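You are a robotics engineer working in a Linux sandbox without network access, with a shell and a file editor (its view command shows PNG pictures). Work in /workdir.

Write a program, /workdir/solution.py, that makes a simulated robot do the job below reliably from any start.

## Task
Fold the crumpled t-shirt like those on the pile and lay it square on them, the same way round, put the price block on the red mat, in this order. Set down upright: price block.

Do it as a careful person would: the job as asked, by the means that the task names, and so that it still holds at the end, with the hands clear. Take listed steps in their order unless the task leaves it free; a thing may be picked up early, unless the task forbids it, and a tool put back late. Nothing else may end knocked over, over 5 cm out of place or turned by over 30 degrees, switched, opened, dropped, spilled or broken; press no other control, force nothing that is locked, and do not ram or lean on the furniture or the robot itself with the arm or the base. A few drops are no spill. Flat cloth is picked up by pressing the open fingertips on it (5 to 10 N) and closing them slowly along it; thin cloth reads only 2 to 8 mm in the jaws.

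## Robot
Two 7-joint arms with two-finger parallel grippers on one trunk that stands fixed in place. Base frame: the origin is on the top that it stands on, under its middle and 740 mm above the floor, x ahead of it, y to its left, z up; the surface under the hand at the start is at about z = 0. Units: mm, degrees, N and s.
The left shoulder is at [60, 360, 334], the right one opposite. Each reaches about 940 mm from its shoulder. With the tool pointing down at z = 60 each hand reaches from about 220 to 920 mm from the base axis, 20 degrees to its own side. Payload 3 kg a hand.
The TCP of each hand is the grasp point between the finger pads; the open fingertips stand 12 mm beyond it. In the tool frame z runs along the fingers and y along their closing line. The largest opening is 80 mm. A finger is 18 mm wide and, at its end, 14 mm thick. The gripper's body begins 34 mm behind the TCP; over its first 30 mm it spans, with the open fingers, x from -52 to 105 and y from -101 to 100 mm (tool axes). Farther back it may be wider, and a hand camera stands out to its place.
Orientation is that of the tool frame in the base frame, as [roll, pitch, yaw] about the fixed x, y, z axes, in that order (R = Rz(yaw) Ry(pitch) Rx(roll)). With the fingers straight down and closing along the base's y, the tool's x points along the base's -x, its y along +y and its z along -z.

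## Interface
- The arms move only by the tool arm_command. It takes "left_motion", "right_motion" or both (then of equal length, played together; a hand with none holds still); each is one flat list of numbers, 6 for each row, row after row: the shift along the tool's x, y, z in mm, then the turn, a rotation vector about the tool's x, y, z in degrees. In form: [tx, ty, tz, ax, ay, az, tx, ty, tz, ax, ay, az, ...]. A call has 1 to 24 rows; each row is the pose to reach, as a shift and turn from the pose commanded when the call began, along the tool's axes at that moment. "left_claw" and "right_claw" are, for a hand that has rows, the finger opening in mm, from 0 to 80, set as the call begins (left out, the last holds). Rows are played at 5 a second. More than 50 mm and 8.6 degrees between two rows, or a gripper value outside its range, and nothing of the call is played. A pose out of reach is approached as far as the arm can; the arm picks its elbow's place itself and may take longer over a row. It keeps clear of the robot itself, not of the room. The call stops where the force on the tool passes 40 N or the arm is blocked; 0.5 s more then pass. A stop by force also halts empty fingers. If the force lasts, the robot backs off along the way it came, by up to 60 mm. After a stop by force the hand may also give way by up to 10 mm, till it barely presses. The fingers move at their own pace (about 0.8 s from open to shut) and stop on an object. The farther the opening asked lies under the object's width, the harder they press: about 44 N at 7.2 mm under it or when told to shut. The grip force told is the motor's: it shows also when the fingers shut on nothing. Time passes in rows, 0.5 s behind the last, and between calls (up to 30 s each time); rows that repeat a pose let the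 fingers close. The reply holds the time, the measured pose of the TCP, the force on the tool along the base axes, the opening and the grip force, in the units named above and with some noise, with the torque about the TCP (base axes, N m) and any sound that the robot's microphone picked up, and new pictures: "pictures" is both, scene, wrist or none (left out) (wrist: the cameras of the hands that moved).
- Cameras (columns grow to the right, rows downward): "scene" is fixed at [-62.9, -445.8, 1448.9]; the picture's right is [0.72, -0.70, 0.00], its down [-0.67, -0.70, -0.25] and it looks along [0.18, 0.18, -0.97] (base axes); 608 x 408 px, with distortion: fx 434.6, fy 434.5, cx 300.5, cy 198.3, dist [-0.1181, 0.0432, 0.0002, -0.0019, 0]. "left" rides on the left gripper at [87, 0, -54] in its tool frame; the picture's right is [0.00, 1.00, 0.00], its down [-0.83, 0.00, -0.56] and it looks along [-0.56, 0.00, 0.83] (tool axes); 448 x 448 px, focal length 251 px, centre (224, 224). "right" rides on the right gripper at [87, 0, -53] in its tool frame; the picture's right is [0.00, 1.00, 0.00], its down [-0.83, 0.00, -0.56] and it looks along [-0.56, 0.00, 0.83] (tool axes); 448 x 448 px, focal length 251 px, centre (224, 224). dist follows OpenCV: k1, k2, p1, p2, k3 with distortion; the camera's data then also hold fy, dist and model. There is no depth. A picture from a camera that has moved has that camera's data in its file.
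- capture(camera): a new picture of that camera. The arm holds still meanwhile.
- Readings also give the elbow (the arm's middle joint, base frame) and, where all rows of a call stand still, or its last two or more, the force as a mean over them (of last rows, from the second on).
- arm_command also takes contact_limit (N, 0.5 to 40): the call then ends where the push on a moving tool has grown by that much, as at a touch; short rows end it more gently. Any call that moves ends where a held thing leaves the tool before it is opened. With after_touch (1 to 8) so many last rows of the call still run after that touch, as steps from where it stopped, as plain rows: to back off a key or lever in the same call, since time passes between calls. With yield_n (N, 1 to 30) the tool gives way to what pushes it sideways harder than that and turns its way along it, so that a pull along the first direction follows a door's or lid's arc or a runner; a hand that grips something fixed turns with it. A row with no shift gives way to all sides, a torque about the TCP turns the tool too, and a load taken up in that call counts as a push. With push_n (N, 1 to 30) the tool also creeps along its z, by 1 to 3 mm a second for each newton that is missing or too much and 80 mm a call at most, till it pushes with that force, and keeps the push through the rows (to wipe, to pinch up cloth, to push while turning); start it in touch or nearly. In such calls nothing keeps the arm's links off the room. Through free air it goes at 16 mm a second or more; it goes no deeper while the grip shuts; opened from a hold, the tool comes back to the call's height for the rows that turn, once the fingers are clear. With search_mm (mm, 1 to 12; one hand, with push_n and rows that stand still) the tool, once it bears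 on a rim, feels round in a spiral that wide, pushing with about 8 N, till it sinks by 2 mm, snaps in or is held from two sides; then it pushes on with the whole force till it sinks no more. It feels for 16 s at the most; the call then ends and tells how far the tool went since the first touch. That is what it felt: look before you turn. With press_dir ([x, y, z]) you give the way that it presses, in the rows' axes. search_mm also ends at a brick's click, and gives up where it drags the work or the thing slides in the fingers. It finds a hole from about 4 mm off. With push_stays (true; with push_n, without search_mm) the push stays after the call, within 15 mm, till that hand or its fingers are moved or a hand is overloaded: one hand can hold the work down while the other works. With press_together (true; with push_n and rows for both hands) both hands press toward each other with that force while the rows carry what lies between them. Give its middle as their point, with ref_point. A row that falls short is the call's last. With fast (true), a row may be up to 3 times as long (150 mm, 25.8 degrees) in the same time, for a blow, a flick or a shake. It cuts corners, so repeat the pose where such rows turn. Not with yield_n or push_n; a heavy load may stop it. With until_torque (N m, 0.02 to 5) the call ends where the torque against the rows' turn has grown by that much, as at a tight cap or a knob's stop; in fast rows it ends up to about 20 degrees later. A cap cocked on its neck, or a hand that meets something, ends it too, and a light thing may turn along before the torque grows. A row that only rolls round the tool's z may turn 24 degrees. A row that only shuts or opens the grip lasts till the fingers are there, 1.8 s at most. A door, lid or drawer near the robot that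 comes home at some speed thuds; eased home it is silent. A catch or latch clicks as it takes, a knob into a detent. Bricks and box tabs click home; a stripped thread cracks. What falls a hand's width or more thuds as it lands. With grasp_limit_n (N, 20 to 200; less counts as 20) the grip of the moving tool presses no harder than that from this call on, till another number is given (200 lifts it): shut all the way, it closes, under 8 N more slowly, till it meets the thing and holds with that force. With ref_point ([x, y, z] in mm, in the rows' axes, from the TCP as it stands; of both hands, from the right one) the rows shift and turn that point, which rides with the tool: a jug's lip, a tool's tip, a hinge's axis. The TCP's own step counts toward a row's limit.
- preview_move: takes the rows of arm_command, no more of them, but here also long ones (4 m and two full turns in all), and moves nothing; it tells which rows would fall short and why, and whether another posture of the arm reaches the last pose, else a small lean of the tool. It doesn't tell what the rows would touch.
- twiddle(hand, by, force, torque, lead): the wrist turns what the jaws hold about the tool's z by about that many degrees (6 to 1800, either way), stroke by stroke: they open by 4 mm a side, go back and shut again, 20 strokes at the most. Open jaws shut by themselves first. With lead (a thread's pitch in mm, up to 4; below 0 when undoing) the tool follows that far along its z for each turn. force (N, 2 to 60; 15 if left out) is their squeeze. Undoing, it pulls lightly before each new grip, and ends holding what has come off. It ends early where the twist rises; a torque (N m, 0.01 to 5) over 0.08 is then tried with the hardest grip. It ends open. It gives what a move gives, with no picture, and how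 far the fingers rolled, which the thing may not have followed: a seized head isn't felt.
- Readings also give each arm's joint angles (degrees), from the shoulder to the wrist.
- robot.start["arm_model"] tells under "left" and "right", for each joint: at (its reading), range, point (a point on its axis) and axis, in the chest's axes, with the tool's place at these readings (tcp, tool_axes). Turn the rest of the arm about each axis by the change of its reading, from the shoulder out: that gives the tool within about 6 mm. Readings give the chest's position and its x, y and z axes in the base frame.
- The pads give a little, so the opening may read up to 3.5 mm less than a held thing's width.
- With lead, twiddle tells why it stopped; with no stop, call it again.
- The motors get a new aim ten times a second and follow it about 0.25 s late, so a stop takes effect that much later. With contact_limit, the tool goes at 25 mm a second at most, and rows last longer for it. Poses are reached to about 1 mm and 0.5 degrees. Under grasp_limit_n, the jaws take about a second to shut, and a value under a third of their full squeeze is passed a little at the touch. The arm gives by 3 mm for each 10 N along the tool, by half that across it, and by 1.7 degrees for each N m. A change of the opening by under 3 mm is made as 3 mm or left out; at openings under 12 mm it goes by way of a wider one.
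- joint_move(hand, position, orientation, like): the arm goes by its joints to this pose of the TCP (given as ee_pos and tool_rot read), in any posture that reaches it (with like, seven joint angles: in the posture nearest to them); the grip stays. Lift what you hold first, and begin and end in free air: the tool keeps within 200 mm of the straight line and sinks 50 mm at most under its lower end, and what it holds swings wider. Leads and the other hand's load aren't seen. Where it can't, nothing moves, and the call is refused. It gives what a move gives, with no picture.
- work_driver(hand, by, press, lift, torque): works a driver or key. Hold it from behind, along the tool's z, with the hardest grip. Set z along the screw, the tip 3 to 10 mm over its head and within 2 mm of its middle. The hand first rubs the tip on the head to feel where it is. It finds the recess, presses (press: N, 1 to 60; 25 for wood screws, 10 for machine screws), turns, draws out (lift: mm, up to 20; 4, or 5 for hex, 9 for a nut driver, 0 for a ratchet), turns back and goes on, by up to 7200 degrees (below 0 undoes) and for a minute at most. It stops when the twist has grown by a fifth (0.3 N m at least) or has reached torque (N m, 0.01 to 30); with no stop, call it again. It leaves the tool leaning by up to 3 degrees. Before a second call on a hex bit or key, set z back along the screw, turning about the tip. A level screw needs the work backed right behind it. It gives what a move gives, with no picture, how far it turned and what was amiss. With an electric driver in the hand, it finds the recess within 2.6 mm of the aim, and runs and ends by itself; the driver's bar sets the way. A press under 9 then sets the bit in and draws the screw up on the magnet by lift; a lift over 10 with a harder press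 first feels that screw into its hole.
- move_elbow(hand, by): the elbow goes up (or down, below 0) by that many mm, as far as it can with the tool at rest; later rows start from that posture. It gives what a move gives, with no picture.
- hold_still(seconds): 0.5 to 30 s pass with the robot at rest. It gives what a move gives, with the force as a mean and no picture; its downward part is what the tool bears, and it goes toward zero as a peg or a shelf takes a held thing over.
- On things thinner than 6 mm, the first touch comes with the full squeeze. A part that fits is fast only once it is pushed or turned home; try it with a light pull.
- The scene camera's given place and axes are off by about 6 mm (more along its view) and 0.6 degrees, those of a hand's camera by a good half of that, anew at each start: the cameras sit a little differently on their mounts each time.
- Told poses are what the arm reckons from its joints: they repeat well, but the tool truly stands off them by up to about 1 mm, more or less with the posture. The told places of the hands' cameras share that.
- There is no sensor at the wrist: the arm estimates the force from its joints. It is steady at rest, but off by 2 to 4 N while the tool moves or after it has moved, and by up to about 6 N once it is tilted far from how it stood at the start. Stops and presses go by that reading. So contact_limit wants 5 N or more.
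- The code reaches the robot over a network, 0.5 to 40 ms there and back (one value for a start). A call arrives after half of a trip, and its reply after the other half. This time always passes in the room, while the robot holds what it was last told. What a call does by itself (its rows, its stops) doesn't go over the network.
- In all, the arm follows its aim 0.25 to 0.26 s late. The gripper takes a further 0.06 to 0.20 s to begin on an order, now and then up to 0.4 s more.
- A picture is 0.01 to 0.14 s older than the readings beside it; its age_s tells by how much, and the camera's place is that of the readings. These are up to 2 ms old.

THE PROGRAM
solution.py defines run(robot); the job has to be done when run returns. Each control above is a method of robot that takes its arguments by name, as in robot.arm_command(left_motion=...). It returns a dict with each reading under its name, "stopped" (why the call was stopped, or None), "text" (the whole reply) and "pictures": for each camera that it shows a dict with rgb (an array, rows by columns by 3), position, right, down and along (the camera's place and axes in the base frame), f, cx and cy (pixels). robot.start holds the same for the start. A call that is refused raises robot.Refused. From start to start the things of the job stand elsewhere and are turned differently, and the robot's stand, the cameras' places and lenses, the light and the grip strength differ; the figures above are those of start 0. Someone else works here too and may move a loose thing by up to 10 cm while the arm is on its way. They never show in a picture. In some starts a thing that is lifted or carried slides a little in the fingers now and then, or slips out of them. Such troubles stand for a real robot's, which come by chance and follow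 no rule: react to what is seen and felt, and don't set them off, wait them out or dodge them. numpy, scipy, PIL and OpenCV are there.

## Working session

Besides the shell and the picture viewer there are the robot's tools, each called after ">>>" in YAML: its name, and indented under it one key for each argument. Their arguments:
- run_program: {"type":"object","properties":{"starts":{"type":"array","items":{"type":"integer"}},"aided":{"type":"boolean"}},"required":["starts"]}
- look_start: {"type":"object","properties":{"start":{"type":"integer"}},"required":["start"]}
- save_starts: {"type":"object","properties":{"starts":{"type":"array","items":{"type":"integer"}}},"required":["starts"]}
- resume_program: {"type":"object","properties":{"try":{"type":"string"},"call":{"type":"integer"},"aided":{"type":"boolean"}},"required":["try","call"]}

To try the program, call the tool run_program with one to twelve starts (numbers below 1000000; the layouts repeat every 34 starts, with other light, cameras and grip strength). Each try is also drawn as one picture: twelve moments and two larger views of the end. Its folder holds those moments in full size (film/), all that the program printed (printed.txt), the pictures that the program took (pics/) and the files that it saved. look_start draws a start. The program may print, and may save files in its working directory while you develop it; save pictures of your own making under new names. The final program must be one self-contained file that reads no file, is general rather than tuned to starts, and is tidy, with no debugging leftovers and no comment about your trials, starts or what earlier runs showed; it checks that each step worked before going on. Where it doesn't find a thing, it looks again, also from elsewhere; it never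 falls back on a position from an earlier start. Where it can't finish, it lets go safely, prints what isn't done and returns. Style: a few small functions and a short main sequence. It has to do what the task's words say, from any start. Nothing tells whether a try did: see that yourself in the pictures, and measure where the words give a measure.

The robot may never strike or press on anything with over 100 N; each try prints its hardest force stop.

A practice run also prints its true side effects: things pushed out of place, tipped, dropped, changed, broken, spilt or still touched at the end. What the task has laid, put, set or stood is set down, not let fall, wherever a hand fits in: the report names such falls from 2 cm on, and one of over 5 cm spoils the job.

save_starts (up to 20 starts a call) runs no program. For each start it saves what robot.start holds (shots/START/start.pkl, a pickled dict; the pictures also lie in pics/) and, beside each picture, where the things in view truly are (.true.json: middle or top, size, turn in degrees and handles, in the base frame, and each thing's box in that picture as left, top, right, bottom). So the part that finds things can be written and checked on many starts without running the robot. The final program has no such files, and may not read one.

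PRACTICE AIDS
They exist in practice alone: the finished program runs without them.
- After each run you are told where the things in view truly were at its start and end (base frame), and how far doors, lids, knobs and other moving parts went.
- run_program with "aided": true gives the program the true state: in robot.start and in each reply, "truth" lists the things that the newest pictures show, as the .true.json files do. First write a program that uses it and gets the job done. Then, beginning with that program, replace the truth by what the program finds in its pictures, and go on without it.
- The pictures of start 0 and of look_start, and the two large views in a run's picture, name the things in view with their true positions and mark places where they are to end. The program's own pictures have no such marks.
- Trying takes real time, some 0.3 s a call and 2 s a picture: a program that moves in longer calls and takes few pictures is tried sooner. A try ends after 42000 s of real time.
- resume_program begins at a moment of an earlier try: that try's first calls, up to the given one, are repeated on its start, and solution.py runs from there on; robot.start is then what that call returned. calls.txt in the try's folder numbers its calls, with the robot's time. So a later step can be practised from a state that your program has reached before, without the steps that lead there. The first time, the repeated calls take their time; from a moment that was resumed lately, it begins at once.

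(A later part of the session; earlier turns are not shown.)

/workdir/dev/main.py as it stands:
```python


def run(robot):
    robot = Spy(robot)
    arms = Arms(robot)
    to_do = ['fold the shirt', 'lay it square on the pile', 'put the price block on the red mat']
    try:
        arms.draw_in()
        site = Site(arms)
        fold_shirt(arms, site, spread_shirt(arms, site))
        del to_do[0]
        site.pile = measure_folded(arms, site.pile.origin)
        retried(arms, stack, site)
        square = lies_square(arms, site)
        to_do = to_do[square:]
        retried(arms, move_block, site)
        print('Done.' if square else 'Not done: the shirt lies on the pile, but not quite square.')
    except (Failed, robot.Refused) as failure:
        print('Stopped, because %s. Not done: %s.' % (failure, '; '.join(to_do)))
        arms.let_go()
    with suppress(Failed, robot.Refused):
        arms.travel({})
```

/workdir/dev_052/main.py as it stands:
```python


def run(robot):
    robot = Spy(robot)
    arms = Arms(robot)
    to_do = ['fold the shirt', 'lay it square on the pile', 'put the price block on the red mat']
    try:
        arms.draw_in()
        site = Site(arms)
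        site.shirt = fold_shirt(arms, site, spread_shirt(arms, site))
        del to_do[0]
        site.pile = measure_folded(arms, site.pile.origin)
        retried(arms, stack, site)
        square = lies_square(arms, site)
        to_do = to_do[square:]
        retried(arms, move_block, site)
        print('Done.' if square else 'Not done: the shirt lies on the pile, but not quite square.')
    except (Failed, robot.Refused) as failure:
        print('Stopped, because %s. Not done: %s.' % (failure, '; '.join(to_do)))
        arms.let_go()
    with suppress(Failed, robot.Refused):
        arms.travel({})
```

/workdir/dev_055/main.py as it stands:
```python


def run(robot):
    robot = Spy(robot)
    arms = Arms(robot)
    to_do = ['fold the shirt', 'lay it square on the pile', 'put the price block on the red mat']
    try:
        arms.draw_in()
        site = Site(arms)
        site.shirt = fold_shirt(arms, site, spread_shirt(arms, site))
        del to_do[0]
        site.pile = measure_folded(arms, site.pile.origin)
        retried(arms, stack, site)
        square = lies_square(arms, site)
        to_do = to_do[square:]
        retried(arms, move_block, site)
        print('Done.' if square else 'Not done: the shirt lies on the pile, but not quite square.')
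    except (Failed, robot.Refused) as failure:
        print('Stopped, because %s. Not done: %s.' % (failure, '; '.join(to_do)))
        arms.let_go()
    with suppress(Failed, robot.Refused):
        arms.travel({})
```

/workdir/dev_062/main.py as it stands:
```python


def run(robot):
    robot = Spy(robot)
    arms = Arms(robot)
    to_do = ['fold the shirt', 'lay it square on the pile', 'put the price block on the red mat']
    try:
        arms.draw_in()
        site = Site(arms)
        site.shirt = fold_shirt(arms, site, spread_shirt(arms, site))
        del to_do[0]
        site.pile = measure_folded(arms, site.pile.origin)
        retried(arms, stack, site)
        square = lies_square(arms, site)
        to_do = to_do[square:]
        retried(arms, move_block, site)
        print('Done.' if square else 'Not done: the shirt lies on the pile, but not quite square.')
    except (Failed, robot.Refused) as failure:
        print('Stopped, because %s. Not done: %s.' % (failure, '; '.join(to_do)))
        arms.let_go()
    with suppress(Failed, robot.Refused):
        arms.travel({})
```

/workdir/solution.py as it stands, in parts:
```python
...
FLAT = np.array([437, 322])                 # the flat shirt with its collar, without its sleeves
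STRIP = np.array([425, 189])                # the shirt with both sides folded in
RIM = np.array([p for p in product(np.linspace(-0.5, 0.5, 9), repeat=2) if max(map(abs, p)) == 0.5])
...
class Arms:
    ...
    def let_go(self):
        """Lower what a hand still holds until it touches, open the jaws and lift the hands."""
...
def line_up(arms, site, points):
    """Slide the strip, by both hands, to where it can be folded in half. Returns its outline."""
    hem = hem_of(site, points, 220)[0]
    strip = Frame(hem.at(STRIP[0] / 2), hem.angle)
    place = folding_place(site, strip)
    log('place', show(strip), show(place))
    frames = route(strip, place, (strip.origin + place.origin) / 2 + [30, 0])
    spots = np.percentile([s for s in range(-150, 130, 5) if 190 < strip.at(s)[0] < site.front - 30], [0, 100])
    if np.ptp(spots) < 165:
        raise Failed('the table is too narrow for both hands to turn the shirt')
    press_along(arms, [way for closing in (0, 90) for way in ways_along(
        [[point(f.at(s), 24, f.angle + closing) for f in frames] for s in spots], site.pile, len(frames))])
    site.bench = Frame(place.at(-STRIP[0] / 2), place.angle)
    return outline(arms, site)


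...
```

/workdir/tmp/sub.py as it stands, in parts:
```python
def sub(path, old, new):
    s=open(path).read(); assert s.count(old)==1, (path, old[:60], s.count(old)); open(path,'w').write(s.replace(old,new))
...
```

```bash
cd /workdir; cat dev/b_see.py dev/h_log.py dev/final.py dev/mk.sh; cat tmp/sub.py tmp/lg.sh; ls tmp
```

```text
# ---------------------------------------------------------------- seeing

def balanced(picture):
    """The picture's colours as floats, with the grey of the table made neutral."""
    rgb = picture['rgb'].astype(np.float32) + 1
    grey = rgb[:FINGER_ROW][(rgb.min(2) > 0.75 * rgb.max(2))[:FINGER_ROW]]
    white = np.median(grey, axis=0) if len(grey) > 2000 else np.ones(3, np.float32)
    return rgb * (white.mean() / white / 256)


def project(picture, points):
    offset = points - np.array(picture['position'])
    depth = np.maximum(offset @ np.array(picture['along']), 1e-3)
    return [(picture['f'] * (offset @ np.array(picture[axis])) / depth + picture[centre]).astype(np.float32)
            for axis, centre in (('right', 'cx'), ('down', 'cy'))]


def mount_error(picture):
    """How far a hand's camera sits from its told place, along its own axes, going by the pads of the open jaws."""
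    light = np.log(5 + cv2.GaussianBlur(picture['rgb'].astype(np.float32).mean(axis=2), None, 0.8))
    pads = []
    for half in (light, light[:, ::-1]):
        tip, face = np.clip(-np.gradient(half, axis=0), -0.2, 0.2), np.clip(np.gradient(half, axis=1), -0.2, 0.2)
        fit = sum(tip[282:322, 105 - k:150 - k] + face[283 + k:323 + k, 105:150] for k in range(10, 27))
        pads.append(np.add(np.unravel_index(cv2.GaussianBlur(fit, None, 1).argmax(), fit.shape), (282, 105)) - 223.5)
    (row_a, column_a), (row_b, column_b) = pads
    seen = np.array([column_a - column_b, row_a + row_b, 2 * picture['f']]) * 40 / -(column_a + column_b)
    return (PADS - seen) * (norm(PADS - seen) < 12)


class Plan:
    """Wrist pictures laid flat on a grid round `centre`, each cell from the camera that sees it most steeply."""

    def __init__(self, pictures, centre, half, cell=2.0, z=3.0):
        self.cell, self.pictures = cell, pictures
        axes = [np.arange(-extent, extent, cell) for extent in np.broadcast_to(half, 2)]
        self.xy = np.stack(np.meshgrid(*axes, indexing='ij'), axis=-1) + centre
        self.rgb, least = np.zeros(self.xy.shape[:2] + (3,), np.float32), np.full(self.xy.shape[:2], np.inf)
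        for picture in pictures:
            rgb, seen = self.laid(picture, balanced(picture), z)
            slant = norm(self.xy - picture['position'][:2], axis=2) / picture['position'][2]
            better = seen & (slant < least)
            self.rgb[better], least[better] = rgb[better], slant[better]
        self.seen = np.isfinite(least)
        self.hue, self.saturation, self.value = cv2.split(cv2.cvtColor(self.rgb, cv2.COLOR_RGB2HSV))

    def laid(self, picture, image, z):
        u, v = project(picture, np.dstack([self.xy, np.broadcast_to(z, self.xy.shape[:2])]))
        return cv2.remap(image, u, v, cv2.INTER_LINEAR), (u > 0) & (u < image.shape[1] - 1) & (v > 0) & (v < FINGER_ROW)

    def colour(self, low, high, saturation):
        return ((self.hue - low) % 360 < high - low) & (self.saturation > saturation) & (self.value > 0.05)

    def printed(self):
        return self.colour(*PRINT)

    def cloth(self):
        yellow = self.colour(*YELLOW)
        near = ndimage.distance_transform_edt(~yellow) * self.cell < 25
        return ndimage.binary_fill_holes(ndimage.binary_closing(yellow | (self.printed() & near)))

    def blobs(self, mask, least):
        """The mask's connected parts of at least `least` square mm, largest first."""
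        labels, count = ndimage.label(ndimage.binary_opening(mask))
        parts = sorted((labels == k for k in range(1, count + 1)), key=np.sum, reverse=True)
        return [part for part in parts if part.sum() * self.cell ** 2 >= least]

    def nearest(self, mask, place, least):
        """The part of the mask, of at least `least` square mm, whose middle is nearest to `place`."""
        parts = self.blobs(mask, least)
        if not parts:
            raise Failed('it is not where it was seen before')
        return min(parts, key=lambda part: norm(self.xy[part].mean(axis=0) - place))

    def heights(self, top=90):
        """The height of every cell, from the parallax between the first two pictures."""
        greys = [np.log(balanced(picture)[:, :, :2].mean(axis=2)) for picture in self.pictures[:2]]
        fine = [np.tanh(12 * (cv2.GaussianBlur(g, None, 0.7) - cv2.GaussianBlur(g, None, 3))) for g in greys]
        levels, window, scores = np.arange(-6.0, top, 1.5), 5 / self.cell, []
        for z in levels:
            a, b = (self.laid(picture, image, z)[0] for picture, image in zip(self.pictures, fine))
            ab, aa, bb = (cv2.GaussianBlur(term, None, window) for term in (a * b, a * a, b * b))
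            scores.append(ab / np.sqrt(aa * bb + 1e-6))
        return ndimage.median_filter(levels[np.argmax(scores, axis=0)], 3)

    def lobes(self, mask):
        """The parts that stick out of the mask's rounded bulk."""
        core = ndimage.distance_transform_edt(mask) * self.cell >= 50
        beyond = ndimage.distance_transform_edt(~core) * self.cell - 50
        return [(part, self.xy[part & (beyond > beyond[part].max() / 2)].mean(axis=0))
                for part in self.blobs(mask & (beyond > 4), 300)]


def front_edge(pictures):
    """How far ahead the table ends: where the colour changes most along a line across it."""
    plan = Plan(pictures, (530, 0), (210, 200), z=0)
    steps = norm(np.median(np.diff(np.log(cv2.GaussianBlur(plan.rgb, None, 1) + 0.02), axis=0), axis=1), axis=1)
    log('front', [(plan.xy[i, 0, 0] + 1, round(float(steps[i]), 3)) for i in np.argsort(-steps) if steps[i] == steps[max(0, i - 6):i + 7].max()][:3])
    return plan.xy[steps.argmax(), 0, 0] + 1


def box(points):
    """The smallest rectangle round the points: a frame at its middle along its longer side, its length and width."""
    centre, size, angle = cv2.minAreaRect(points.astype(np.float32))
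    return Frame(centre, angle + 90 * (size[1] > size[0])), max(size), min(size)


def hem_frame(points, angle, depth, cell=2.0):
    """A frame in the middle of the cloth's square end, facing about `angle`; its width, and how square it is."""
    best = None
    for turn in np.arange(-40, 40.5, 0.5):
        frame = Frame((0, 0), angle + turn)
        st = frame.of(points)
        start = np.partition(st[:, 0], 20)[20]
        across = st[st[:, 0] < start + depth, 1]
        low, high = np.percentile(across, [0.3, 99.7])
        fill = len(across) * cell ** 2 / (depth * (high - low + 2 * cell))
        if best is None or fill > best[2]:
            best = Frame(frame.at(start, (low + high) / 2), frame.angle), high - low + 2 * cell, fill
    return best


def edge(st, along, at, sign, band=10):
    """How far the points st reach toward `sign` across the axis `along`, at the place `at` on that axis."""
    near = st[abs(st[:, along] - at) < band, 1 - along]
    if not len(near):
        raise Failed('the shirt does not lie as expected')
    return sign * (np.percentile(sign * near, 99.5) + 1)


# ---------------------------------------------------------------- harness
import time, pickle, json
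LOG = open('log.txt', 'w')
def log(*a): print(*a, file=LOG, flush=True)
MOUNTS = {h: [0, 0, 0] for h in HANDS}
class Spy:
    def __init__(s, robot):
        s.r = robot; s.start = robot.start; s.Refused = robot.Refused; s.t0 = time.time(); s.n = 0; s.truth = {}
        s.note(robot.start); globals()['VARIANT'] = [int(b) for b in format(int(robot.start['pictures']['left']['rgb'].sum()) % 4, '02b')] if robot.start.get('pictures') and 'left' in robot.start['pictures'] else [0, 0]
        if 'left_ee_pos' not in s.start: s.start = s.hold_still(seconds=0.5)
        if s.start['time_s'] > 1:
            s.start = dict(s.start, pictures={h: h for h in HANDS}); globals()['mount_error'] = lambda h: np.array(MOUNTS[h], float)
    def note(s, rep):
        for t in rep.get('truth') or []:
            k = t['name'] + (str(int(t['centre'][2] > 20)) if 'folded' in t['name'] else '') if 'centre' in t else t['name']
            tag = {'folded yellow t-shirt1': 'truepile', 'price block': 'trueblock'}.get(k)
            if tag and (k not in s.truth or norm(np.subtract(t['centre'], s.truth[k]['centre'])) > 2): log(tag, (*t['centre'][:2], wrap(t['yaw'] + 90)))
            s.truth[k] = t
    def __getattr__(s, name):
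        def call(**kw):
            try: rep = getattr(s.r, name)(**kw)
            except s.Refused as e: s.n += 1; log(s.n, name, 'REFUSED', kw.get('hand'), np.round(kw.get('position', 0)), np.round(kw.get('like', 0)), str(e)[:60]); raise
            s.n += 1; s.note(rep)
            if name == 'preview_move':
                if 'short' in rep['text']: log(s.n, 'preview', rep['text'][:200].replace('\n', ' | '))
            elif name == 'capture':
                t = [t for t in rep.get('truth') or [] if t['name'] == 'yellow t-shirt']
                log(s.n, 'shot', kw['camera'], [(np.array(k['own_corners']).astype(int).tolist(), k['neck'], k['lies_open'], k['top_z']) for k in t])
            else:
                rows = max([len(v) // 6 for k, v in kw.items() if 'motion' in k] + [0])
                log(s.n, name[:3], rows, ','.join(k for k in kw if 'motion' not in k and 'claw' not in k) if name != 'joint_move' else kw['hand'][0], 't=%.1f' % rep['time_s'], 'real=%.0f' % (time.time() - s.t0), (rep.get('stopped') or '').replace('stopped in', 'STOP').replace('the force on the tool', 'force')[:75],
                    *['%s(%d %d %d) F%d o%s j%d,%d,%d,%d' % (h[0], *np.round(rep[h + '_ee_pos']), round(rep[h + '_contact_force'][2]), rep[h + '_opening'], *rep[h + '_joint angles'][1:5]) for h in HANDS])
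                extra = [l for l in rep['text'].split('\n') if not l.startswith(('left_', 'right_', 'chest', 'time_s', 'stopped', 'left joints', 'right joints', 'stops so far'))]
                if extra and name != 'move_elbow': log('    ', str(extra)[:300])
            return rep
        return call
def true_sleeves(t):
    z = lambda p: complex(p[0], p[1])
    a, b = z(t['own_corners'][2]), z(t['own_corners'][3]); A, B = complex(137, -206), complex(145, -22)
    return [np.array([w.real, w.imag]) for w in (a + (w - A) * (b - a) / (B - A) for w in (complex(120, -8), complex(128, -212)))]
def show(f): return '%s %.1f' % (f.origin.round(), f.angle) + (' %.0fx%.0f top %.0f' % (f.length, f.width, f.top) if hasattr(f, 'top') else '')

def why(stations, pile):
    rows = divided([over(stations[0])] + stations + [over(stations[-1])], 30)
    best = None
    F = faults({h: np.array([r[h] for r in rows]) for h in rows[0]}, pile); i = norm(F, axis=1).argmax()
    B = 'h- h+ cam h0 h1 h2 el f1 f2 f3 wr'.split()
    N = [h[0] + ':' + n for h in rows[0] for n in ['j%d' % k for k in range(1, 8)] + [a + '.' + b for a in 'table ahead behind pole Lfoot Rfoot pile'.split() for b in B]] + ['arms.' + b for b in B]
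    return '' if norm(F[i]) < 25 else 'row %d/%d %s %s' % (i, len(rows), [(N[k], int(F[i, k])) for k in np.argsort(-F[i])[:3]], [np.round(p).astype(int).tolist() for p in rows[i].values()])
# builds the clean file
import re, sys
src=''.join(open('/workdir/dev/%s.py'%f).read() for f in ('a_geo','b_see','c_steps'))+'\n\n'+open('/workdir/dev/main.py').read().lstrip('\n')
src=''.join(l for l in src.splitlines(True) if not re.match(r'\s*(log\(|robot = Spy)',l))
src=re.sub(r'\n{4,}','\n\n\n',src).rstrip('\n')+'\n'
assert not re.search(r'\b(log|show|why|Spy)\(',src.replace('np.log(',''))
open(sys.argv[1] if len(sys.argv)>1 else '/workdir/solution.py','w').write(src); compile(src,'s','exec'); print(len(src.splitlines()),'lines')
#!/bin/sh
# mk.sh runfile : builds solution.py for practice
cd /workdir; cat dev/a_geo.py dev/b_see.py dev/c_steps.py dev/h_log.py "$@" > solution.py; python3 -m py_compile solution.py
def sub(path, old, new):
    s=open(path).read(); assert s.count(old)==1, (path, old[:60], s.count(old)); open(path,'w').write(s.replace(old,new))
A,B,C,M,H='dev/a_geo.py','dev/b_see.py','dev/c_steps.py','dev/main.py','dev/h_log.py'
#!/bin/sh
# lg.sh run start... : the short log, up to the second failure
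r=$1; shift
for s in "$@"; do echo "== $s"; grep -E -v '^[0-9]+ (shot|joi [0-9] [lr] t=[0-9.]+ real=[0-9]+  l|arm [0-9]+ [a-z_,]* ?t=[0-9.]+ real=[0-9]+  l)|force changed|^front|  find|^hover|^  ways|^lobes' /workdir/runs/${r}_start$s/log.txt | sed -E 's/  */ /g;s/ real=[0-9]*//;s/\{.left.*//;s/ hand would fall short://;s/ hand out of reach, approached as far as the arm can:/ SHORT/g;s/ \(1 is at the shoulder\)//g;s/the arm would meet/meets/g;s/another posture.*//;s/it found no way there; nothing moved/noway/' | awk -v n=${N:-1} '{print} /^NOT DONE/{k++; if(k>=n) exit}' | cut -c1-${W:-170}; done
a.jpg
a1.jpg
a2.jpg
a_sw.py
c1.py
c_keep.py
c_sw.py
case.py
case.sh
clean.py
e1.py
e2.py
e3.py
e4.py
fin.py
flat.py
foot.py
hf.py
hm.py
k1.py
k10.py
k11.py
k2.py
k3.py
k4.py
k5.py
k6.py
k7.py
k8.py
k9.py
l1.py
l2.py
land.py
last.py
last.sh
lay.py
lg.sh
looks.py
m0.jpg
m1.jpg
m2.jpg
m2.py
mont.py
neck.py
o_036.txt
o_111516.txt
o_1827.txt
o_5927.txt
p1.py
pf.py
pin.py
pk.py
raw.py
rays.py
rect.py
rv.py
s0.py
s1.py
s2.py
s3.py
sc.py
stg.py
sub.py
t1.py
t2.py
t3.py
tips.py
tk.py
tk2.py
v.jpg
v.png
v1.jpg
w1.py
w2.py
wall.py
wt.py
```

```bash
cd /workdir; python3 - <<'E'
exec(open('tmp/sub.py').read())
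sub(A, "STRIP = np.array([425, 189])                # the shirt with both sides folded in", "STRIP = 425                                 # the length of the shirt with both sides folded in")
s=open(C).read().replace('STRIP[0]','STRIP'); open(C,'w').write(s)
sub(M, "        arms.let_go()\n    with", "        with suppress(Failed, robot.Refused):\n            arms.let_go()\n    with")
E
sh dev/mk.sh dev/main.py; grep -n STRIP solution.py
```

```text
42:STRIP = 425                                 # the length of the shirt with both sides folded in
928:    points = slide_shirt(arms, site, hem_of(site, points, 220)[0], Frame((site.front + 15 - STRIP, GAP), 0))
977:    if site.bench.at(STRIP)[0] > site.front + 45:
```

>>> run_program:
  starts: [214,216,224,231,235,209,225,236,237,227,206,205]
  aided: true

```text
start 214: the program ran to its end; ended at 379 s after 202 calls; force stops 0; side effects: none; picture: runs/063_start214/film.png
truly, at the start (base frame, mm): yellow t-shirt middle [282.0, -309.0, 28.0], its own corners (two of the hem, then the upper outer ends) [[341.0, -338.0, 2.0], [328.0, -247.0, 2.0], [303.0, -215.0, 1.0], [310.0, -398.0, 1.0]], the middle of its top edge [188.0, -271.0, 2.0], 21% lying open; price block middle [416.0, 347.0, 17.0], turned -55.0 degrees; red mat top [425.0, 225.0, 3.0], turned 90.0 degrees; folded yellow t-shirt middle [250.0, 130.0, 31.0], turned 79.0 degrees; folded yellow t-shirt middle [240.0, 132.0, 10.0], turned 76.0 degrees
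truly, at the end (base frame, mm): yellow t-shirt middle [253.0, 133.0, 53.0], its own corners (two of the hem, then the upper outer ends) [[153.0, 118.0, 50.0], [187.0, 186.0, 55.0], [237.0, 124.0, 46.0], [220.0, 29.0, 25.0]], the middle of its top edge [150.0, 152.0, 44.0], 29% lying open; price block middle [423.0, 238.0, 20.0], turned -120.0 degrees; red mat top [425.0, 225.0, 3.0], turned 90.0 degrees
Done.

start 216: the program ran to its end; ended at 354 s after 184 calls; force stops 0; side effects: none; picture: runs/063_start216/film.png
truly, at the start (base frame, mm): yellow t-shirt middle [315.0, -203.0, 28.0], its own corners (two of the hem, then the upper outer ends) [[366.0, -245.0, 2.0], [375.0, -153.0, 2.0], [358.0, -116.0, 1.0], [322.0, -296.0, 1.0]], the middle of its top edge [232.0, -144.0, 2.0], 20% lying open; price block middle [436.0, 358.0, 17.0], turned -60.0 degrees; red mat top [425.0, 225.0, 3.0], turned 90.0 degrees
truly, at the end (base frame, mm): yellow t-shirt middle [264.0, 141.0, 54.0], its own corners (two of the hem, then the upper outer ends) [[172.0, 135.0, 51.0], [196.0, 203.0, 50.0], [273.0, 169.0, 47.0], [235.0, 67.0, 50.0]], the middle of its top edge [153.0, 146.0, 44.0], 28% lying open; price block middle [425.0, 241.0, 20.0], turned -90.0 degrees; red mat top [425.0, 225.0, 3.0], turned 90.0 degrees
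Done.

start 224: the program ran to its end; ended at 279 s after 132 calls; force stops 0; side effects: none; picture: runs/063_start224/film.png
truly, at the start (base frame, mm): yellow t-shirt middle [121.0, 106.0, 28.0], its own corners (two of the hem, then the upper outer ends) [[180.0, 79.0, 2.0], [167.0, 169.0, 2.0], [140.0, 201.0, 1.0], [152.0, 18.0, 1.0]], the middle of its top edge [26.0, 142.0, 2.0], 20% lying open; price block middle [273.0, 655.0, 17.0], turned 165.0 degrees; red mat top [275.0, 525.0, 3.0], turned 90.0 degrees
truly, at the end (base frame, mm): yellow t-shirt middle [287.0, -121.0, -6.0], its own corners (two of the hem, then the upper outer ends) [[83.0, -168.0, 18.0], [78.0, -102.0, 27.0], [412.0, -64.0, -26.0], [404.0, -211.0, 12.0]], the middle of its top edge [385.0, -99.0, -113.0], 44% lying open; price block middle [273.0, 655.0, 17.0], turned 165.0 degrees; red mat top [275.0, 525.0, 3.0], turned 90.0 degrees
Stopped, because the arms cannot reach there. Not done: fold the shirt; lay it square on the pile; put the price block on the red mat.

start 231: the program ran to its end; ended at 433 s after 240 calls; force stops 0; side effects: none; picture: runs/063_start231/film.png
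truly, at the start (base frame, mm): yellow t-shirt middle [168.0, 60.0, 28.0], its own corners (two of the hem, then the upper outer ends) [[224.0, 27.0, 2.0], [218.0, 119.0, 2.0], [195.0, 152.0, 1.0], [190.0, -31.0, 1.0]], the middle of its top edge [76.0, 104.0, 2.0], 21% lying open; price block middle [345.0, 818.0, 17.0], turned -127.0 degrees; red mat top [325.0, 575.0, 3.0], turned 90.0 degrees; folded yellow t-shirt middle [127.0, 640.0, 31.0], turned 101.0 degrees; folded yellow t-shirt middle [116.0, 628.0, 10.0], turned 99.0 degrees
truly, at the end (base frame, mm): yellow t-shirt middle [140.0, 654.0, 53.0], its own corners (two of the hem, then the upper outer ends) [[84.0, 615.0, 51.0], [87.0, 692.0, 50.0], [73.0, 744.0, 43.0], [163.0, 600.0, 58.0]], the middle of its top edge [8.0, 637.0, 42.0], 32% lying open; price block middle [327.0, 576.0, 20.0], turned 120.0 degrees; red mat top [325.0, 575.0, 3.0], turned 90.0 degrees
Done.

start 235: the program ran to its end; ended at 379 s after 205 calls; force stops 0; side effects: none; picture: runs/063_start235/film.png
truly, at the start (base frame, mm): yellow t-shirt middle [182.0, 112.0, 28.0], its own corners (two of the hem, then the upper outer ends) [[242.0, 85.0, 2.0], [225.0, 176.0, 2.0], [199.0, 207.0, 1.0], [215.0, 24.0, 1.0]], the middle of its top edge [86.0, 145.0, 2.0], 20% lying open; price block middle [352.0, 732.0, 17.0], turned -16.0 degrees; red mat top [375.0, 575.0, 3.0], turned 90.0 degrees
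truly, at the end (base frame, mm): yellow t-shirt middle [78.0, 590.0, 53.0], its own corners (two of the hem, then the upper outer ends) [[3.0, 549.0, 51.0], [-12.0, 615.0, 50.0], [62.0, 578.0, 46.0], [66.0, 593.0, 63.0]], the middle of its top edge [-24.0, 571.0, 49.0], 29% lying open; price block middle [373.0, 571.0, 20.0], turned -90.0 degrees; red mat top [375.0, 575.0, 3.0], turned 90.0 degrees
Done.

start 209: the program ran to its end; ended at 371 s after 209 calls; force stops 0; side effects: none; picture: runs/063_start209/film.png
truly, at the start (base frame, mm): yellow t-shirt middle [196.0, 23.0, 28.0], its own corners (two of the hem, then the upper outer ends) [[261.0, 25.0, 2.0], [208.0, 99.0, 2.0], [171.0, 116.0, 1.0], [262.0, -42.0, 1.0]], the middle of its top edge [94.0, 13.0, 2.0], 20% lying open; price block middle [390.0, 743.0, 17.0], turned -70.0 degrees; red mat top [375.0, 575.0, 3.0], turned 90.0 degrees; folded yellow t-shirt middle [158.0, 601.0, 31.0], turned 113.0 degrees; folded yellow t-shirt middle [150.0, 594.0, 10.0], turned 110.0 degrees
truly, at the end (base frame, mm): yellow t-shirt middle [177.0, 579.0, 53.0], its own corners (two of the hem, then the upper outer ends) [[109.0, 530.0, 53.0], [85.0, 607.0, 50.0], [192.0, 585.0, 53.0], [193.0, 532.0, 60.0]], the middle of its top edge [72.0, 536.0, 47.0], 28% lying open; price block middle [377.0, 574.0, 20.0], turned -90.0 degrees; red mat top [375.0, 575.0, 3.0], turned 90.0 degrees
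Done.

start 225: the program ran to its end; ended at 653 s after 422 calls; force stops 0; side effects: shirt price tipped; picture: runs/063_start225/film.png
truly, at the start (base frame, mm): yellow t-shirt middle [286.0, -9.0, 28.0], its own corners (two of the hem, then the upper outer ends) [[351.0, -22.0, 2.0], [314.0, 63.0, 2.0], [282.0, 87.0, 1.0], [337.0, -87.0, 1.0]], the middle of its top edge [185.0, 2.0, 2.0], 20% lying open; price block middle [392.0, 667.0, 17.0], turned -30.0 degrees; red mat top [425.0, 525.0, 3.0], turned 90.0 degrees; folded yellow t-shirt middle [185.0, 596.0, 31.0], turned 96.0 degrees; folded yellow t-shirt middle [173.0, 588.0, 10.0], turned 93.0 degrees
truly, at the end (base frame, mm): yellow t-shirt middle [199.0, 587.0, 53.0], its own corners (two of the hem, then the upper outer ends) [[114.0, 533.0, 50.0], [114.0, 624.0, 50.0], [202.0, 560.0, 55.0], [201.0, 542.0, 50.0]], the middle of its top edge [86.0, 564.0, 43.0], 27% lying open; price block middle [425.0, 533.0, 33.0], turned 173.0 degrees; red mat top [425.0, 525.0, 3.0], turned 90.0 degrees
Stopped, because the block is not in sight. Not done: put the price block on the red mat.

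start 236: the program ran to its end; ended at 328 s after 180 calls; force stops 0; side effects: none; picture: runs/063_start236/film.png
truly, at the start (base frame, mm): yellow t-shirt middle [263.0, 155.0, 28.0], its own corners (two of the hem, then the upper outer ends) [[328.0, 156.0, 2.0], [276.0, 231.0, 2.0], [239.0, 249.0, 1.0], [328.0, 89.0, 1.0]], the middle of its top edge [161.0, 146.0, 2.0], 20% lying open; price block middle [401.0, 729.0, 17.0], turned 59.0 degrees; red mat top [375.0, 575.0, 3.0], turned 90.0 degrees; folded yellow t-shirt middle [186.0, 603.0, 31.0], turned 112.0 degrees; folded yellow t-shirt middle [178.0, 595.0, 10.0], turned 110.0 degrees
truly, at the end (base frame, mm): yellow t-shirt middle [188.0, 599.0, 54.0], its own corners (two of the hem, then the upper outer ends) [[118.0, 540.0, 51.0], [90.0, 635.0, 56.0], [175.0, 572.0, 47.0], [208.0, 542.0, 52.0]], the middle of its top edge [80.0, 566.0, 43.0], 29% lying open; price block middle [375.0, 575.0, 20.0], turned 90.0 degrees; red mat top [375.0, 575.0, 3.0], turned 90.0 degrees
Done.

start 237: the program ran to its end; ended at 325 s after 180 calls; force stops 0; side effects: none; picture: runs/063_start237/film.png
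truly, at the start (base frame, mm): yellow t-shirt middle [303.0, 66.0, 28.0], its own corners (two of the hem, then the upper outer ends) [[358.0, 30.0, 2.0], [357.0, 122.0, 2.0], [336.0, 157.0, 1.0], [320.0, -26.0, 1.0]], the middle of its top edge [214.0, 116.0, 2.0], 20% lying open; price block middle [331.0, 747.0, 17.0], turned 28.0 degrees; red mat top [425.0, 525.0, 3.0], turned 90.0 degrees; folded yellow t-shirt middle [204.0, 548.0, 31.0], turned 111.0 degrees; folded yellow t-shirt middle [196.0, 540.0, 10.0], turned 109.0 degrees
truly, at the end (base frame, mm): yellow t-shirt middle [223.0, 550.0, 54.0], its own corners (two of the hem, then the upper outer ends) [[154.0, 475.0, 51.0], [135.0, 569.0, 51.0], [215.0, 544.0, 46.0], [253.0, 479.0, 52.0]], the middle of its top edge [116.0, 514.0, 43.0], 28% lying open; price block middle [427.0, 524.0, 20.0], turned 45.0 degrees; red mat top [425.0, 525.0, 3.0], turned 90.0 degrees
Done.

start 227: the program ran to its end; ended at 373 s after 187 calls; force stops 0; side effects: none; picture: runs/063_start227/film.png
truly, at the start (base frame, mm): yellow t-shirt middle [302.0, -274.0, 28.0], its own corners (two of the hem, then the upper outer ends) [[367.0, -275.0, 2.0], [317.0, -199.0, 2.0], [280.0, -180.0, 1.0], [366.0, -342.0, 1.0]], the middle of its top edge [200.0, -281.0, 2.0], 21% lying open; price block middle [456.0, 343.0, 17.0], turned 89.0 degrees; red mat top [425.0, 225.0, 3.0], turned 90.0 degrees; folded yellow t-shirt middle [219.0, 135.0, 31.0], turned 70.0 degrees
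truly, at the end (base frame, mm): yellow t-shirt middle [229.0, 128.0, 55.0], its own corners (two of the hem, then the upper outer ends) [[131.0, 110.0, 51.0], [169.0, 179.0, 50.0], [237.0, 99.0, 46.0], [208.0, 100.0, 46.0]], the middle of its top edge [123.0, 175.0, 43.0], 28% lying open; price block middle [424.0, 240.0, 20.0], turned 90.0 degrees; red mat top [425.0, 225.0, 3.0], turned 90.0 degrees
Done.

start 206: the program ran to its end; ended at 389 s after 207 calls; force stops 0; side effects: shop shirt is still touched; picture: runs/063_start206/film.png
truly, at the start (base frame, mm): yellow t-shirt middle [143.0, 95.0, 28.0], its own corners (two of the hem, then the upper outer ends) [[208.0, 103.0, 2.0], [148.0, 172.0, 2.0], [109.0, 186.0, 1.0], [215.0, 36.0, 1.0]], the middle of its top edge [43.0, 75.0, 2.0], 21% lying open; price block middle [382.0, 768.0, 17.0], turned 27.0 degrees; red mat top [375.0, 575.0, 3.0], turned 90.0 degrees
truly, at the end (base frame, mm): yellow t-shirt middle [131.0, 527.0, 43.0], its own corners (two of the hem, then the upper outer ends) [[44.0, 510.0, 51.0], [55.0, 600.0, 50.0], [137.0, 606.0, 51.0], [103.0, 451.0, 26.0]], the middle of its top edge [28.0, 535.0, 45.0], 27% lying open; price block middle [377.0, 572.0, 20.0], turned 90.0 degrees; red mat top [375.0, 575.0, 3.0], turned 90.0 degrees
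Not done: the shirt lies on the pile, but not quite square.

start 205: the program ran to its end; ended at 330 s after 185 calls; force stops 0; side effects: none; picture: runs/063_start205/film.png
truly, at the start (base frame, mm): yellow t-shirt middle [180.0, -62.0, 28.0], its own corners (two of the hem, then the upper outer ends) [[119.0, -39.0, 2.0], [141.0, -129.0, 2.0], [169.0, -158.0, 1.0], [143.0, 23.0, 1.0]], the middle of its top edge [278.0, -90.0, 2.0], 20% lying open; price block middle [25.0, -738.0, 17.0], turned -172.0 degrees; red mat top [25.0, -575.0, 3.0], turned -90.0 degrees; folded yellow t-shirt middle [289.0, -500.0, 31.0], turned -56.0 degrees; folded yellow t-shirt middle [294.0, -494.0, 10.0], turned -59.0 degrees
truly, at the end (base frame, mm): yellow t-shirt middle [278.0, -500.0, 54.0], its own corners (two of the hem, then the upper outer ends) [[340.0, -423.0, 51.0], [366.0, -482.0, 50.0], [278.0, -473.0, 46.0], [230.0, -429.0, 49.0]], the middle of its top edge [373.0, -436.0, 43.0], 28% lying open; price block middle [25.0, -575.0, 20.0], turned -90.0 degrees; red mat top [25.0, -575.0, 3.0], turned -90.0 degrees
Done.
```

```bash
cd /workdir; python3 tmp/fin.py 063; N=2 W=200 sh tmp/lg.sh 063 224 225 206 | cut -c1-190 | head -150
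```

```text
== 224
trueblock (273.0, 655.0, -105.0)
truepile (43.0, 563.0, 172.0)
folded [ 44. 558.] 172.1 226x185 top 33
site 369.0 [119. 104.] [58. 0.] 0.0 [[270.0, 656.0]] 
cuffs [14. -3.] [-9. -4.]
hem 324 0.97
flat [64. 4.] 0.5 326 0.987 334.0
 grip 42 -139 -86 42
 grip 272 -172 -86 48
leans 
67 arm 12 t=124.6 STOP row 12 (left hand): the arm was blocked (arm near the robot's body); t l(106 -44 38) F-1 o2.7 j22,36,156,14 r(335 -36 47) F0 o2.7 j21,22,141,9
FAILED fold_side an arm did not get there: stopped in row 12 (left hand): the arm was blocked (arm near the robot's body); the commanded pose is now the measured one
aside [ 65. -116.] 0.5 [130. 270.]
 grip 42 110 42 56
 grip 266 122 42 42
leans 
aside [ -41. -166.] 0.0 [125. 265.]
106 preview left row 4, 5 (row 4: meets the robot's body; short by 17.0 mm and 2.0 degrees; 
110 preview right row 4, 5 (row 4: meets the robot's body; short by 41.0 mm and 1.0 degrees; no clear posture reaches the last pose from here; it does with the tool turned by [
114 preview left row 4, 5 (row 4: meets the robot's body; short by 19.0 mm and 2.0 degrees; 
118 preview right row 4, 5 (row 4: meets the robot's body; short by 24.0 mm and 2.0 degrees; no clear posture reaches the last pose from here; it does with the tool turned by [
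120 preview right row 4, 5 (row 4: meets the robot's body; short by 24.0 mm and 1.0 degrees; no clear posture reaches the last pose from here; it does with the tool turned by [
124 preview left row 4, 5 (row 4: meets the robot's body; short by 16.0 mm and 1.0 degrees; 
== 225
trueblock (392.0, 667.0, 60.0)
truepile (185.0, 596.0, -174.0)
folded [186. 593.] -174.9 224x186 top 34
site 517.0 [288. -7.] [90. 0.] 0.0 [[390.0, 671.0]] 
cuffs [6. 1.] [-8. -4.]
hem 318 0.976
flat [87. 4.] 1.0 321 0.987 438.0
 grip 42 -134 -86 36
 grip 326 -181 -86 57
leans 
aside [ 89. -116.] 1.0 [105. 370.]
 grip 42 104 49 43
 grip 326 195 49 98
leans 
strip [ 84. -123.] 2.0 445.0 433 38 66 w 166
strip [ 84. -123.] 2.0 445.0 424 38 -78 w 166
leans [-11, -5, -11, -5, -11, -5, -11, -5, -11, -5, -11, -6, -11, -6, -11, -6, -11, -6, -11, -7, -11, -7]
folded [ 286. -109.] 177.9 225x191 top 24
peep 1 48 1
peep -1 36 1
folded [185. 593.] -174.8 225x185 top 36
folded [ 287. -109.] 177.9 223x189 top 26
stage False (68, '[329. 318.] -174.8')
stage True (12, '[-83. 836.] -174.8')
folded [330. 311.] -173.5 223x194 top 22
landing [0 0]
draw -68 [ 16. -53.] 65
leans [27, 27, 27, 27, 27, 27, 27, 27, 27, 27]
truepile (173.0, 618.0, -170.0)
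folded [180. 598.] -170.8 229x207 top 60
square [-109. -99.] [108. 94.]
trueblock (425.0, 533.0, -5.0)
trueblock (425.0, 533.0, -92.0)
FAILED move_block the block is not in sight
FAILED move_block the block is not in sight
FAILED move_block the block is not in sight
FAILED move_block the block is not in sight
== 206
trueblock (382.0, 768.0, 117.0)
truepile (61.0, 572.0, 167.0)
folded [ 64. 572.] 167.5 226x185 top 34
site 469.0 [142. 94.] [67. 0.] 0.0 [[380.0, 771.0]] 
cuffs [ 5. -5.] [-10. -4.]
hem 318 0.979
flat [63. 2.] 0.5 319 0.982 436.0
 grip 42 -135 -86 38
 grip 326 -186 -86 62
leans 
aside [ 64. -118.] 0.5 [130. 370.]
 grip 42 106 49 45
 grip 326 182 49 89
leans 
strip [ 61. -120.] 2.0 433.0 429 44 64 w 174
strip [ 61. -120.] 2.0 433.0 418 38 -81 w 174
leans [-11, -5, -11, -5, -11, -5, -11, -5, -11, -6, -11, -6, -11, -6, -11, -6, -11, -7, -11, -7, -11, -7]
folded [ 297. -113.] -180.0 210x194 top 26
peep 1 -60 2
peep -1 -42 0
folded [ 64. 571.] 166.2 225x185 top 34
folded [ 298. -113.] -180.0 210x196 top 26
stage False (219, '[199. 845.] 166.2')
stage True (74, '[-115. 896.] 166.2')
cross (54, '[345. 221.] 260.1', '[120. 891.] 260.9', array([260., 481.]), -152)
folded [343. 206.] -104.0 225x199 top 24
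draw -152 [-81. -50.] 54
leans [25, 25, 25, 25, 25, 24, 24, 24, 24, 23, 23, 23, 23, 23]
folded [121. 885.] -101.8 238x196 top 26
folded [-106. 895.] 171.0 236x202 top 21
landing [ 0 -2]
draw 131 [-61. 69.] 61
170 preview left row 10, 11 (row 10: meets the robot's body; short by 16.0 mm and 0.0 degrees; 
172 preview left row 9, 10, 11 (row 9: joint 4 at its end; short by 7.0 mm and 1.0 degrees; 
leans [-3, -4, -4, -4, -4, -5, -7, -7, -7, -7]
 ['left SHORT row 4 (row 4: joint 4 at its end; short by 3.0 mm and 4.0 degrees)']
 ["left SHORT row 4 (row 4: meets the robot's body; short by 22.0 mm and 6.0 degrees)"]
folded [ 81. 545.] 168.7 263x217 top 54
square [-149. -84.] [ 63. 119.]
trueblock (378.0, 572.0, -180.0)
trueblock (377.0, 572.0, -180.0)
on mat [-3. -0.]
```

View /workdir/tmp/v.jpg

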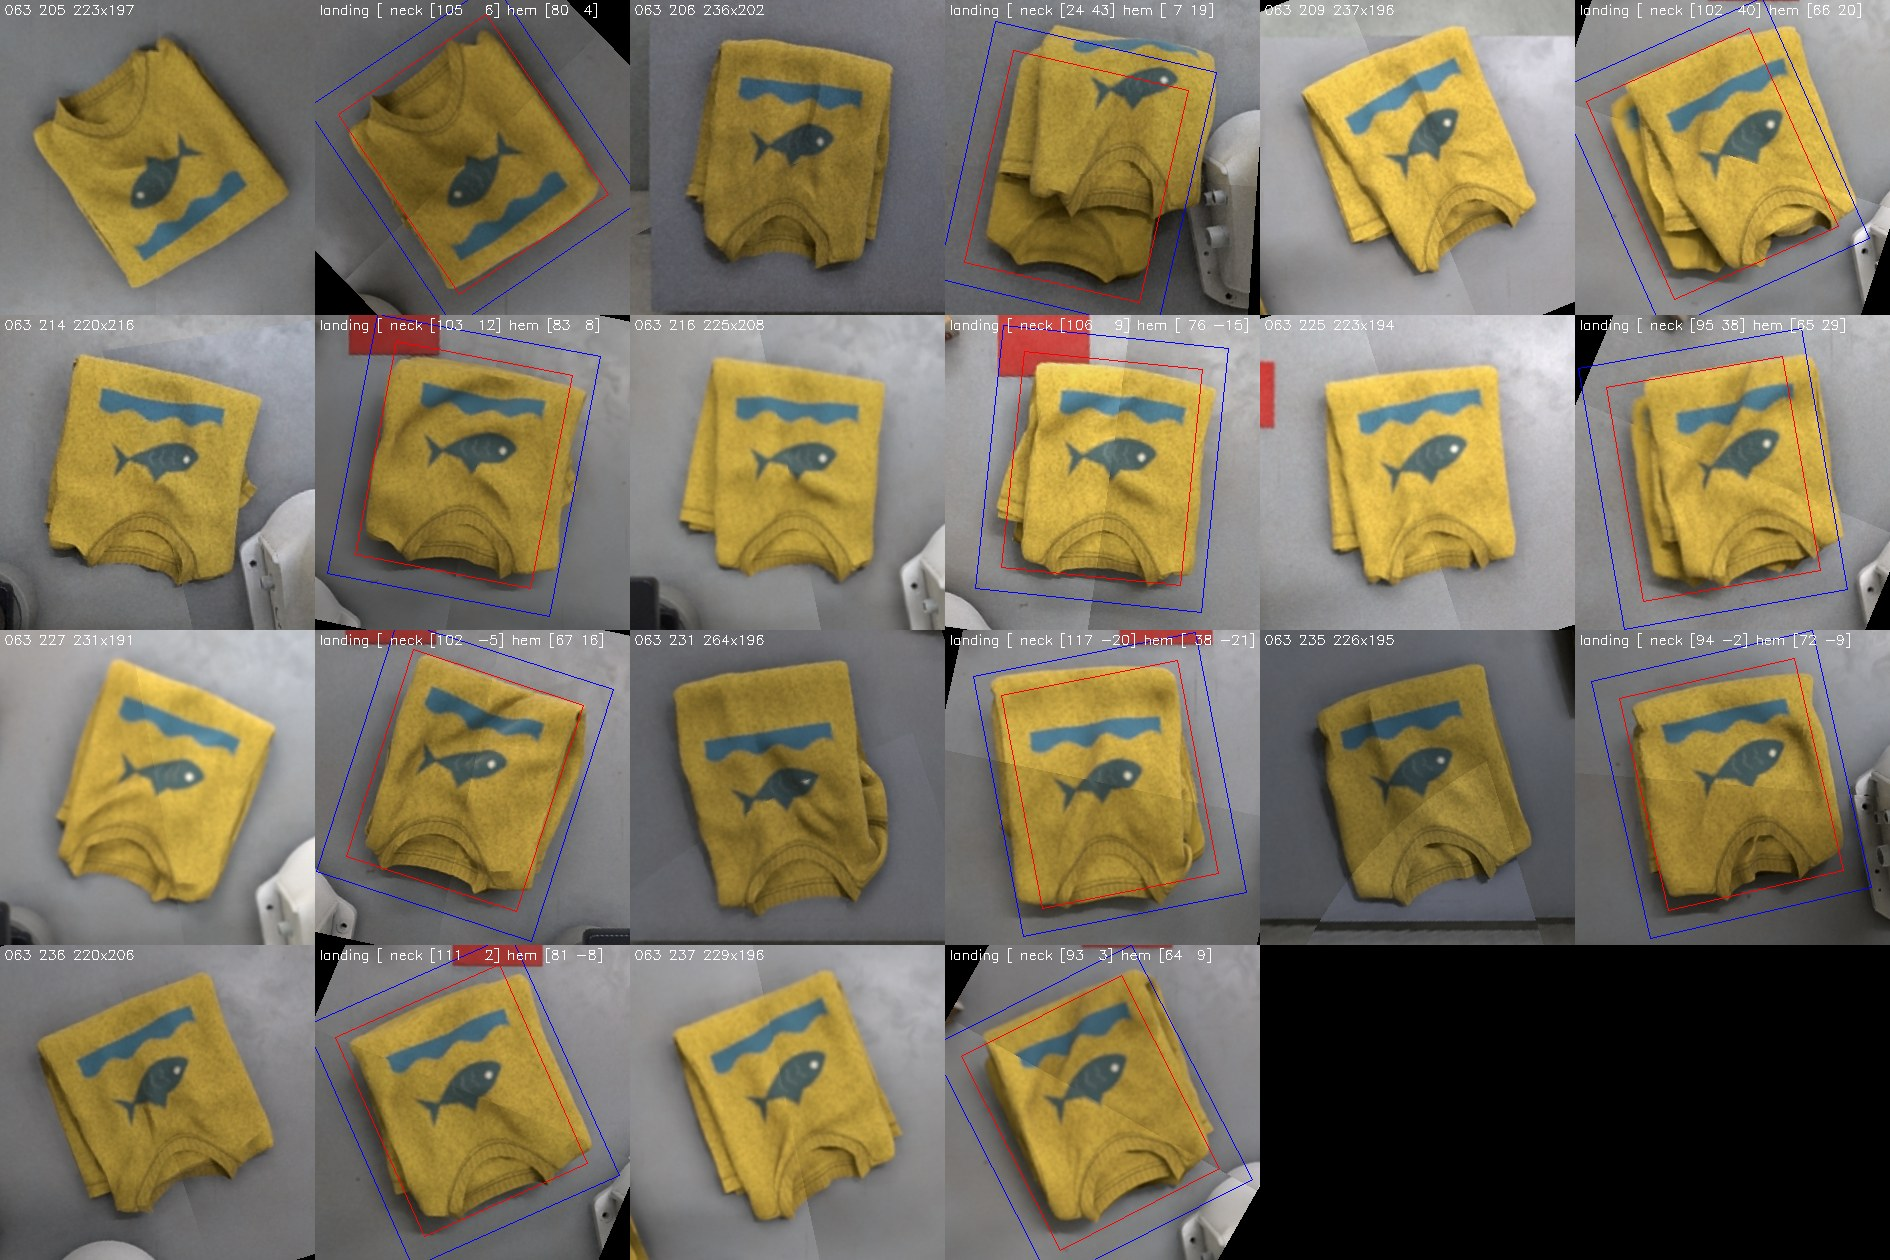

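```bash
cd /workdir; python3 tmp/flat.py '^stage|^draw|^folded|^leans|^landing|^truepile' 1.0 14 063 2>&1 | cut -c1-600 | head -40; cat tmp/flat.py | head -30; cat tmp/land.py
```

```text
Traceback (most recent call last):
  File "/workdir/tmp/flat.py", line 11, in <module>
    done.add(k); a,b=fs[k-2:k]; P=[load(a),load(b)]; two=a[-8:]!=b[-8:]
                 ^^^
ValueError: not enough values to unpack (expected 2, got 0)
# flat.py TAG K run... : the look before each log line that starts with TAG (regex)
exec(open('tmp/t1.py').read().split("if __name__")[0])
import re
ims=[]; K=float(sys.argv[2]); most=int(sys.argv[3])
for d in [d for r in sys.argv[4:] for d in sorted(glob.glob(f'runs/{r}*'))]:
    fs=sorted(f for f in glob.glob(d+'/pics/*.png') if '/000_' not in f); L=open(d+'/log.txt').read().split('\n')
    k=len(fs)-sum(bool(re.match(r'\d+ shot',l)) for l in L); done=set()
    for l in L:
        if re.match(r'\d+ shot',l): k+=1
        elif re.match(sys.argv[1],l) and k not in done and len(done)<most:
            done.add(k); a,b=fs[k-2:k]; P=[load(a),load(b)]; two=a[-8:]!=b[-8:]
            c=np.mean([p['position'][:2] for p in P],0)
            if not two: c=c+35*way(heading(P[0]['down']))
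            half=290 if two else 175
            pl=Plan(P,c,half,cell=half/150/K,z=4 if two else 30); im=show(pl)
            for x in range(-300,800,100):
                for y in range(-900,1100,100): cv2.circle(im,px(pl,(x,y)),1,(0,0,255),-1)
            cv2.putText(im,'%s %s %s'%(d[5:8],d[14:],l.strip()[:5]),(4,14),0,.45,(255,255,255),1); ims.append(im)
sheet(ims,1920)
# land.py RUN.. : how the packet lands, going by its print, in the pile's measured frame
exec(open('tmp/t1.py').read().split("if __name__")[0])
import re
def mark(P,c,z,keep=None):
    pl=Plan(P,np.array(c),190,cell=1.0,z=z); m=pl.printed()&pl.cloth()
    if keep is not None: m&=keep(pl.xy)
    b=pl.blobs(m,800); 
    pts=np.vstack([pl.xy[x] for x in b[:2]])
    band=max(b[:2],key=lambda x:box(pl.xy[x])[1]); q=pl.xy[band]; w,v=np.linalg.eigh(np.cov(q.T)); a=heading(v[:,1])+90
    if way(a)@(pts.mean(0)-q.mean(0))<0: a+=180
    return Frame(pts.mean(0),wrap(a))
rows=[]
for d in [d for r in sys.argv[1:] for d in sorted(glob.glob(f'runs/{r}*'))]:
    L=open(d+'/log.txt').read().split('\n'); fs=sorted(f for f in glob.glob(d+'/pics/*.png') if '/000_' not in f); k=0; F=[]; dr=None; sq=''; sh=''; pile=None; st=False
    for l in L:
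        if re.match(r'\d+ shot',l): k+=1
        m=re.match(r'folded \[ *(-?\d+)\. +(-?\d+)\.\] (-?[\d.]+) (\d+)x(\d+) top (\d+)',l)
        if m: F.append((k,list(map(float,m.groups()))))
        if l.startswith('stage') and pile is None: pile=F[-2][1]
        if l.startswith('landing'): sh=l; n=len(F)
        if l.startswith('draw'): dr=l
        if l.startswith('square'): sq=l[7:]; e=len(F)
    if not sq: continue
    (k0,v0),(k1,v1)=F[n-1],F[e-1]; PF=Frame(pile[:2],pile[2]); pk=Frame(v0[:2],v0[2])
    try:
        a=mark([load(f) for f in fs[k0-2:k0]],v0[:2],v0[5],lambda xy:(abs(pk.of(xy))<125).all(2)); b=mark([load(f) for f in fs[k1-2:k1]],v1[:2],v1[5])
    except Exception as x: print(d,x); continue
    turn=wrap(b.angle-a.angle); c=b.at(*a.of(pk.origin))
    lo,hi=np.array([float(x) for x in re.findall(r'-?\d+\.',sq)]).reshape(2,2)
    print(d[5:].replace('_start',' '),dr[5:22].ljust(18),'%dx%d'%(v0[3],v0[4]),'pre %3d'%wrap(pk.angle-PF.angle),'prt %3d'%wrap(a.angle-pk.angle),a.of(pk.origin).round().astype(int),'aim',re.findall(r'-?\d+',sh)[:2],'-> ang %3d'%wrap(pk.angle+turn-PF.angle),'c',PF.of(c).round().astype(int),'sq',((lo+hi)/2).round().astype(int),(hi-lo).astype(int),'pile %dx%d'%(pile[3],pile[4]))
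```

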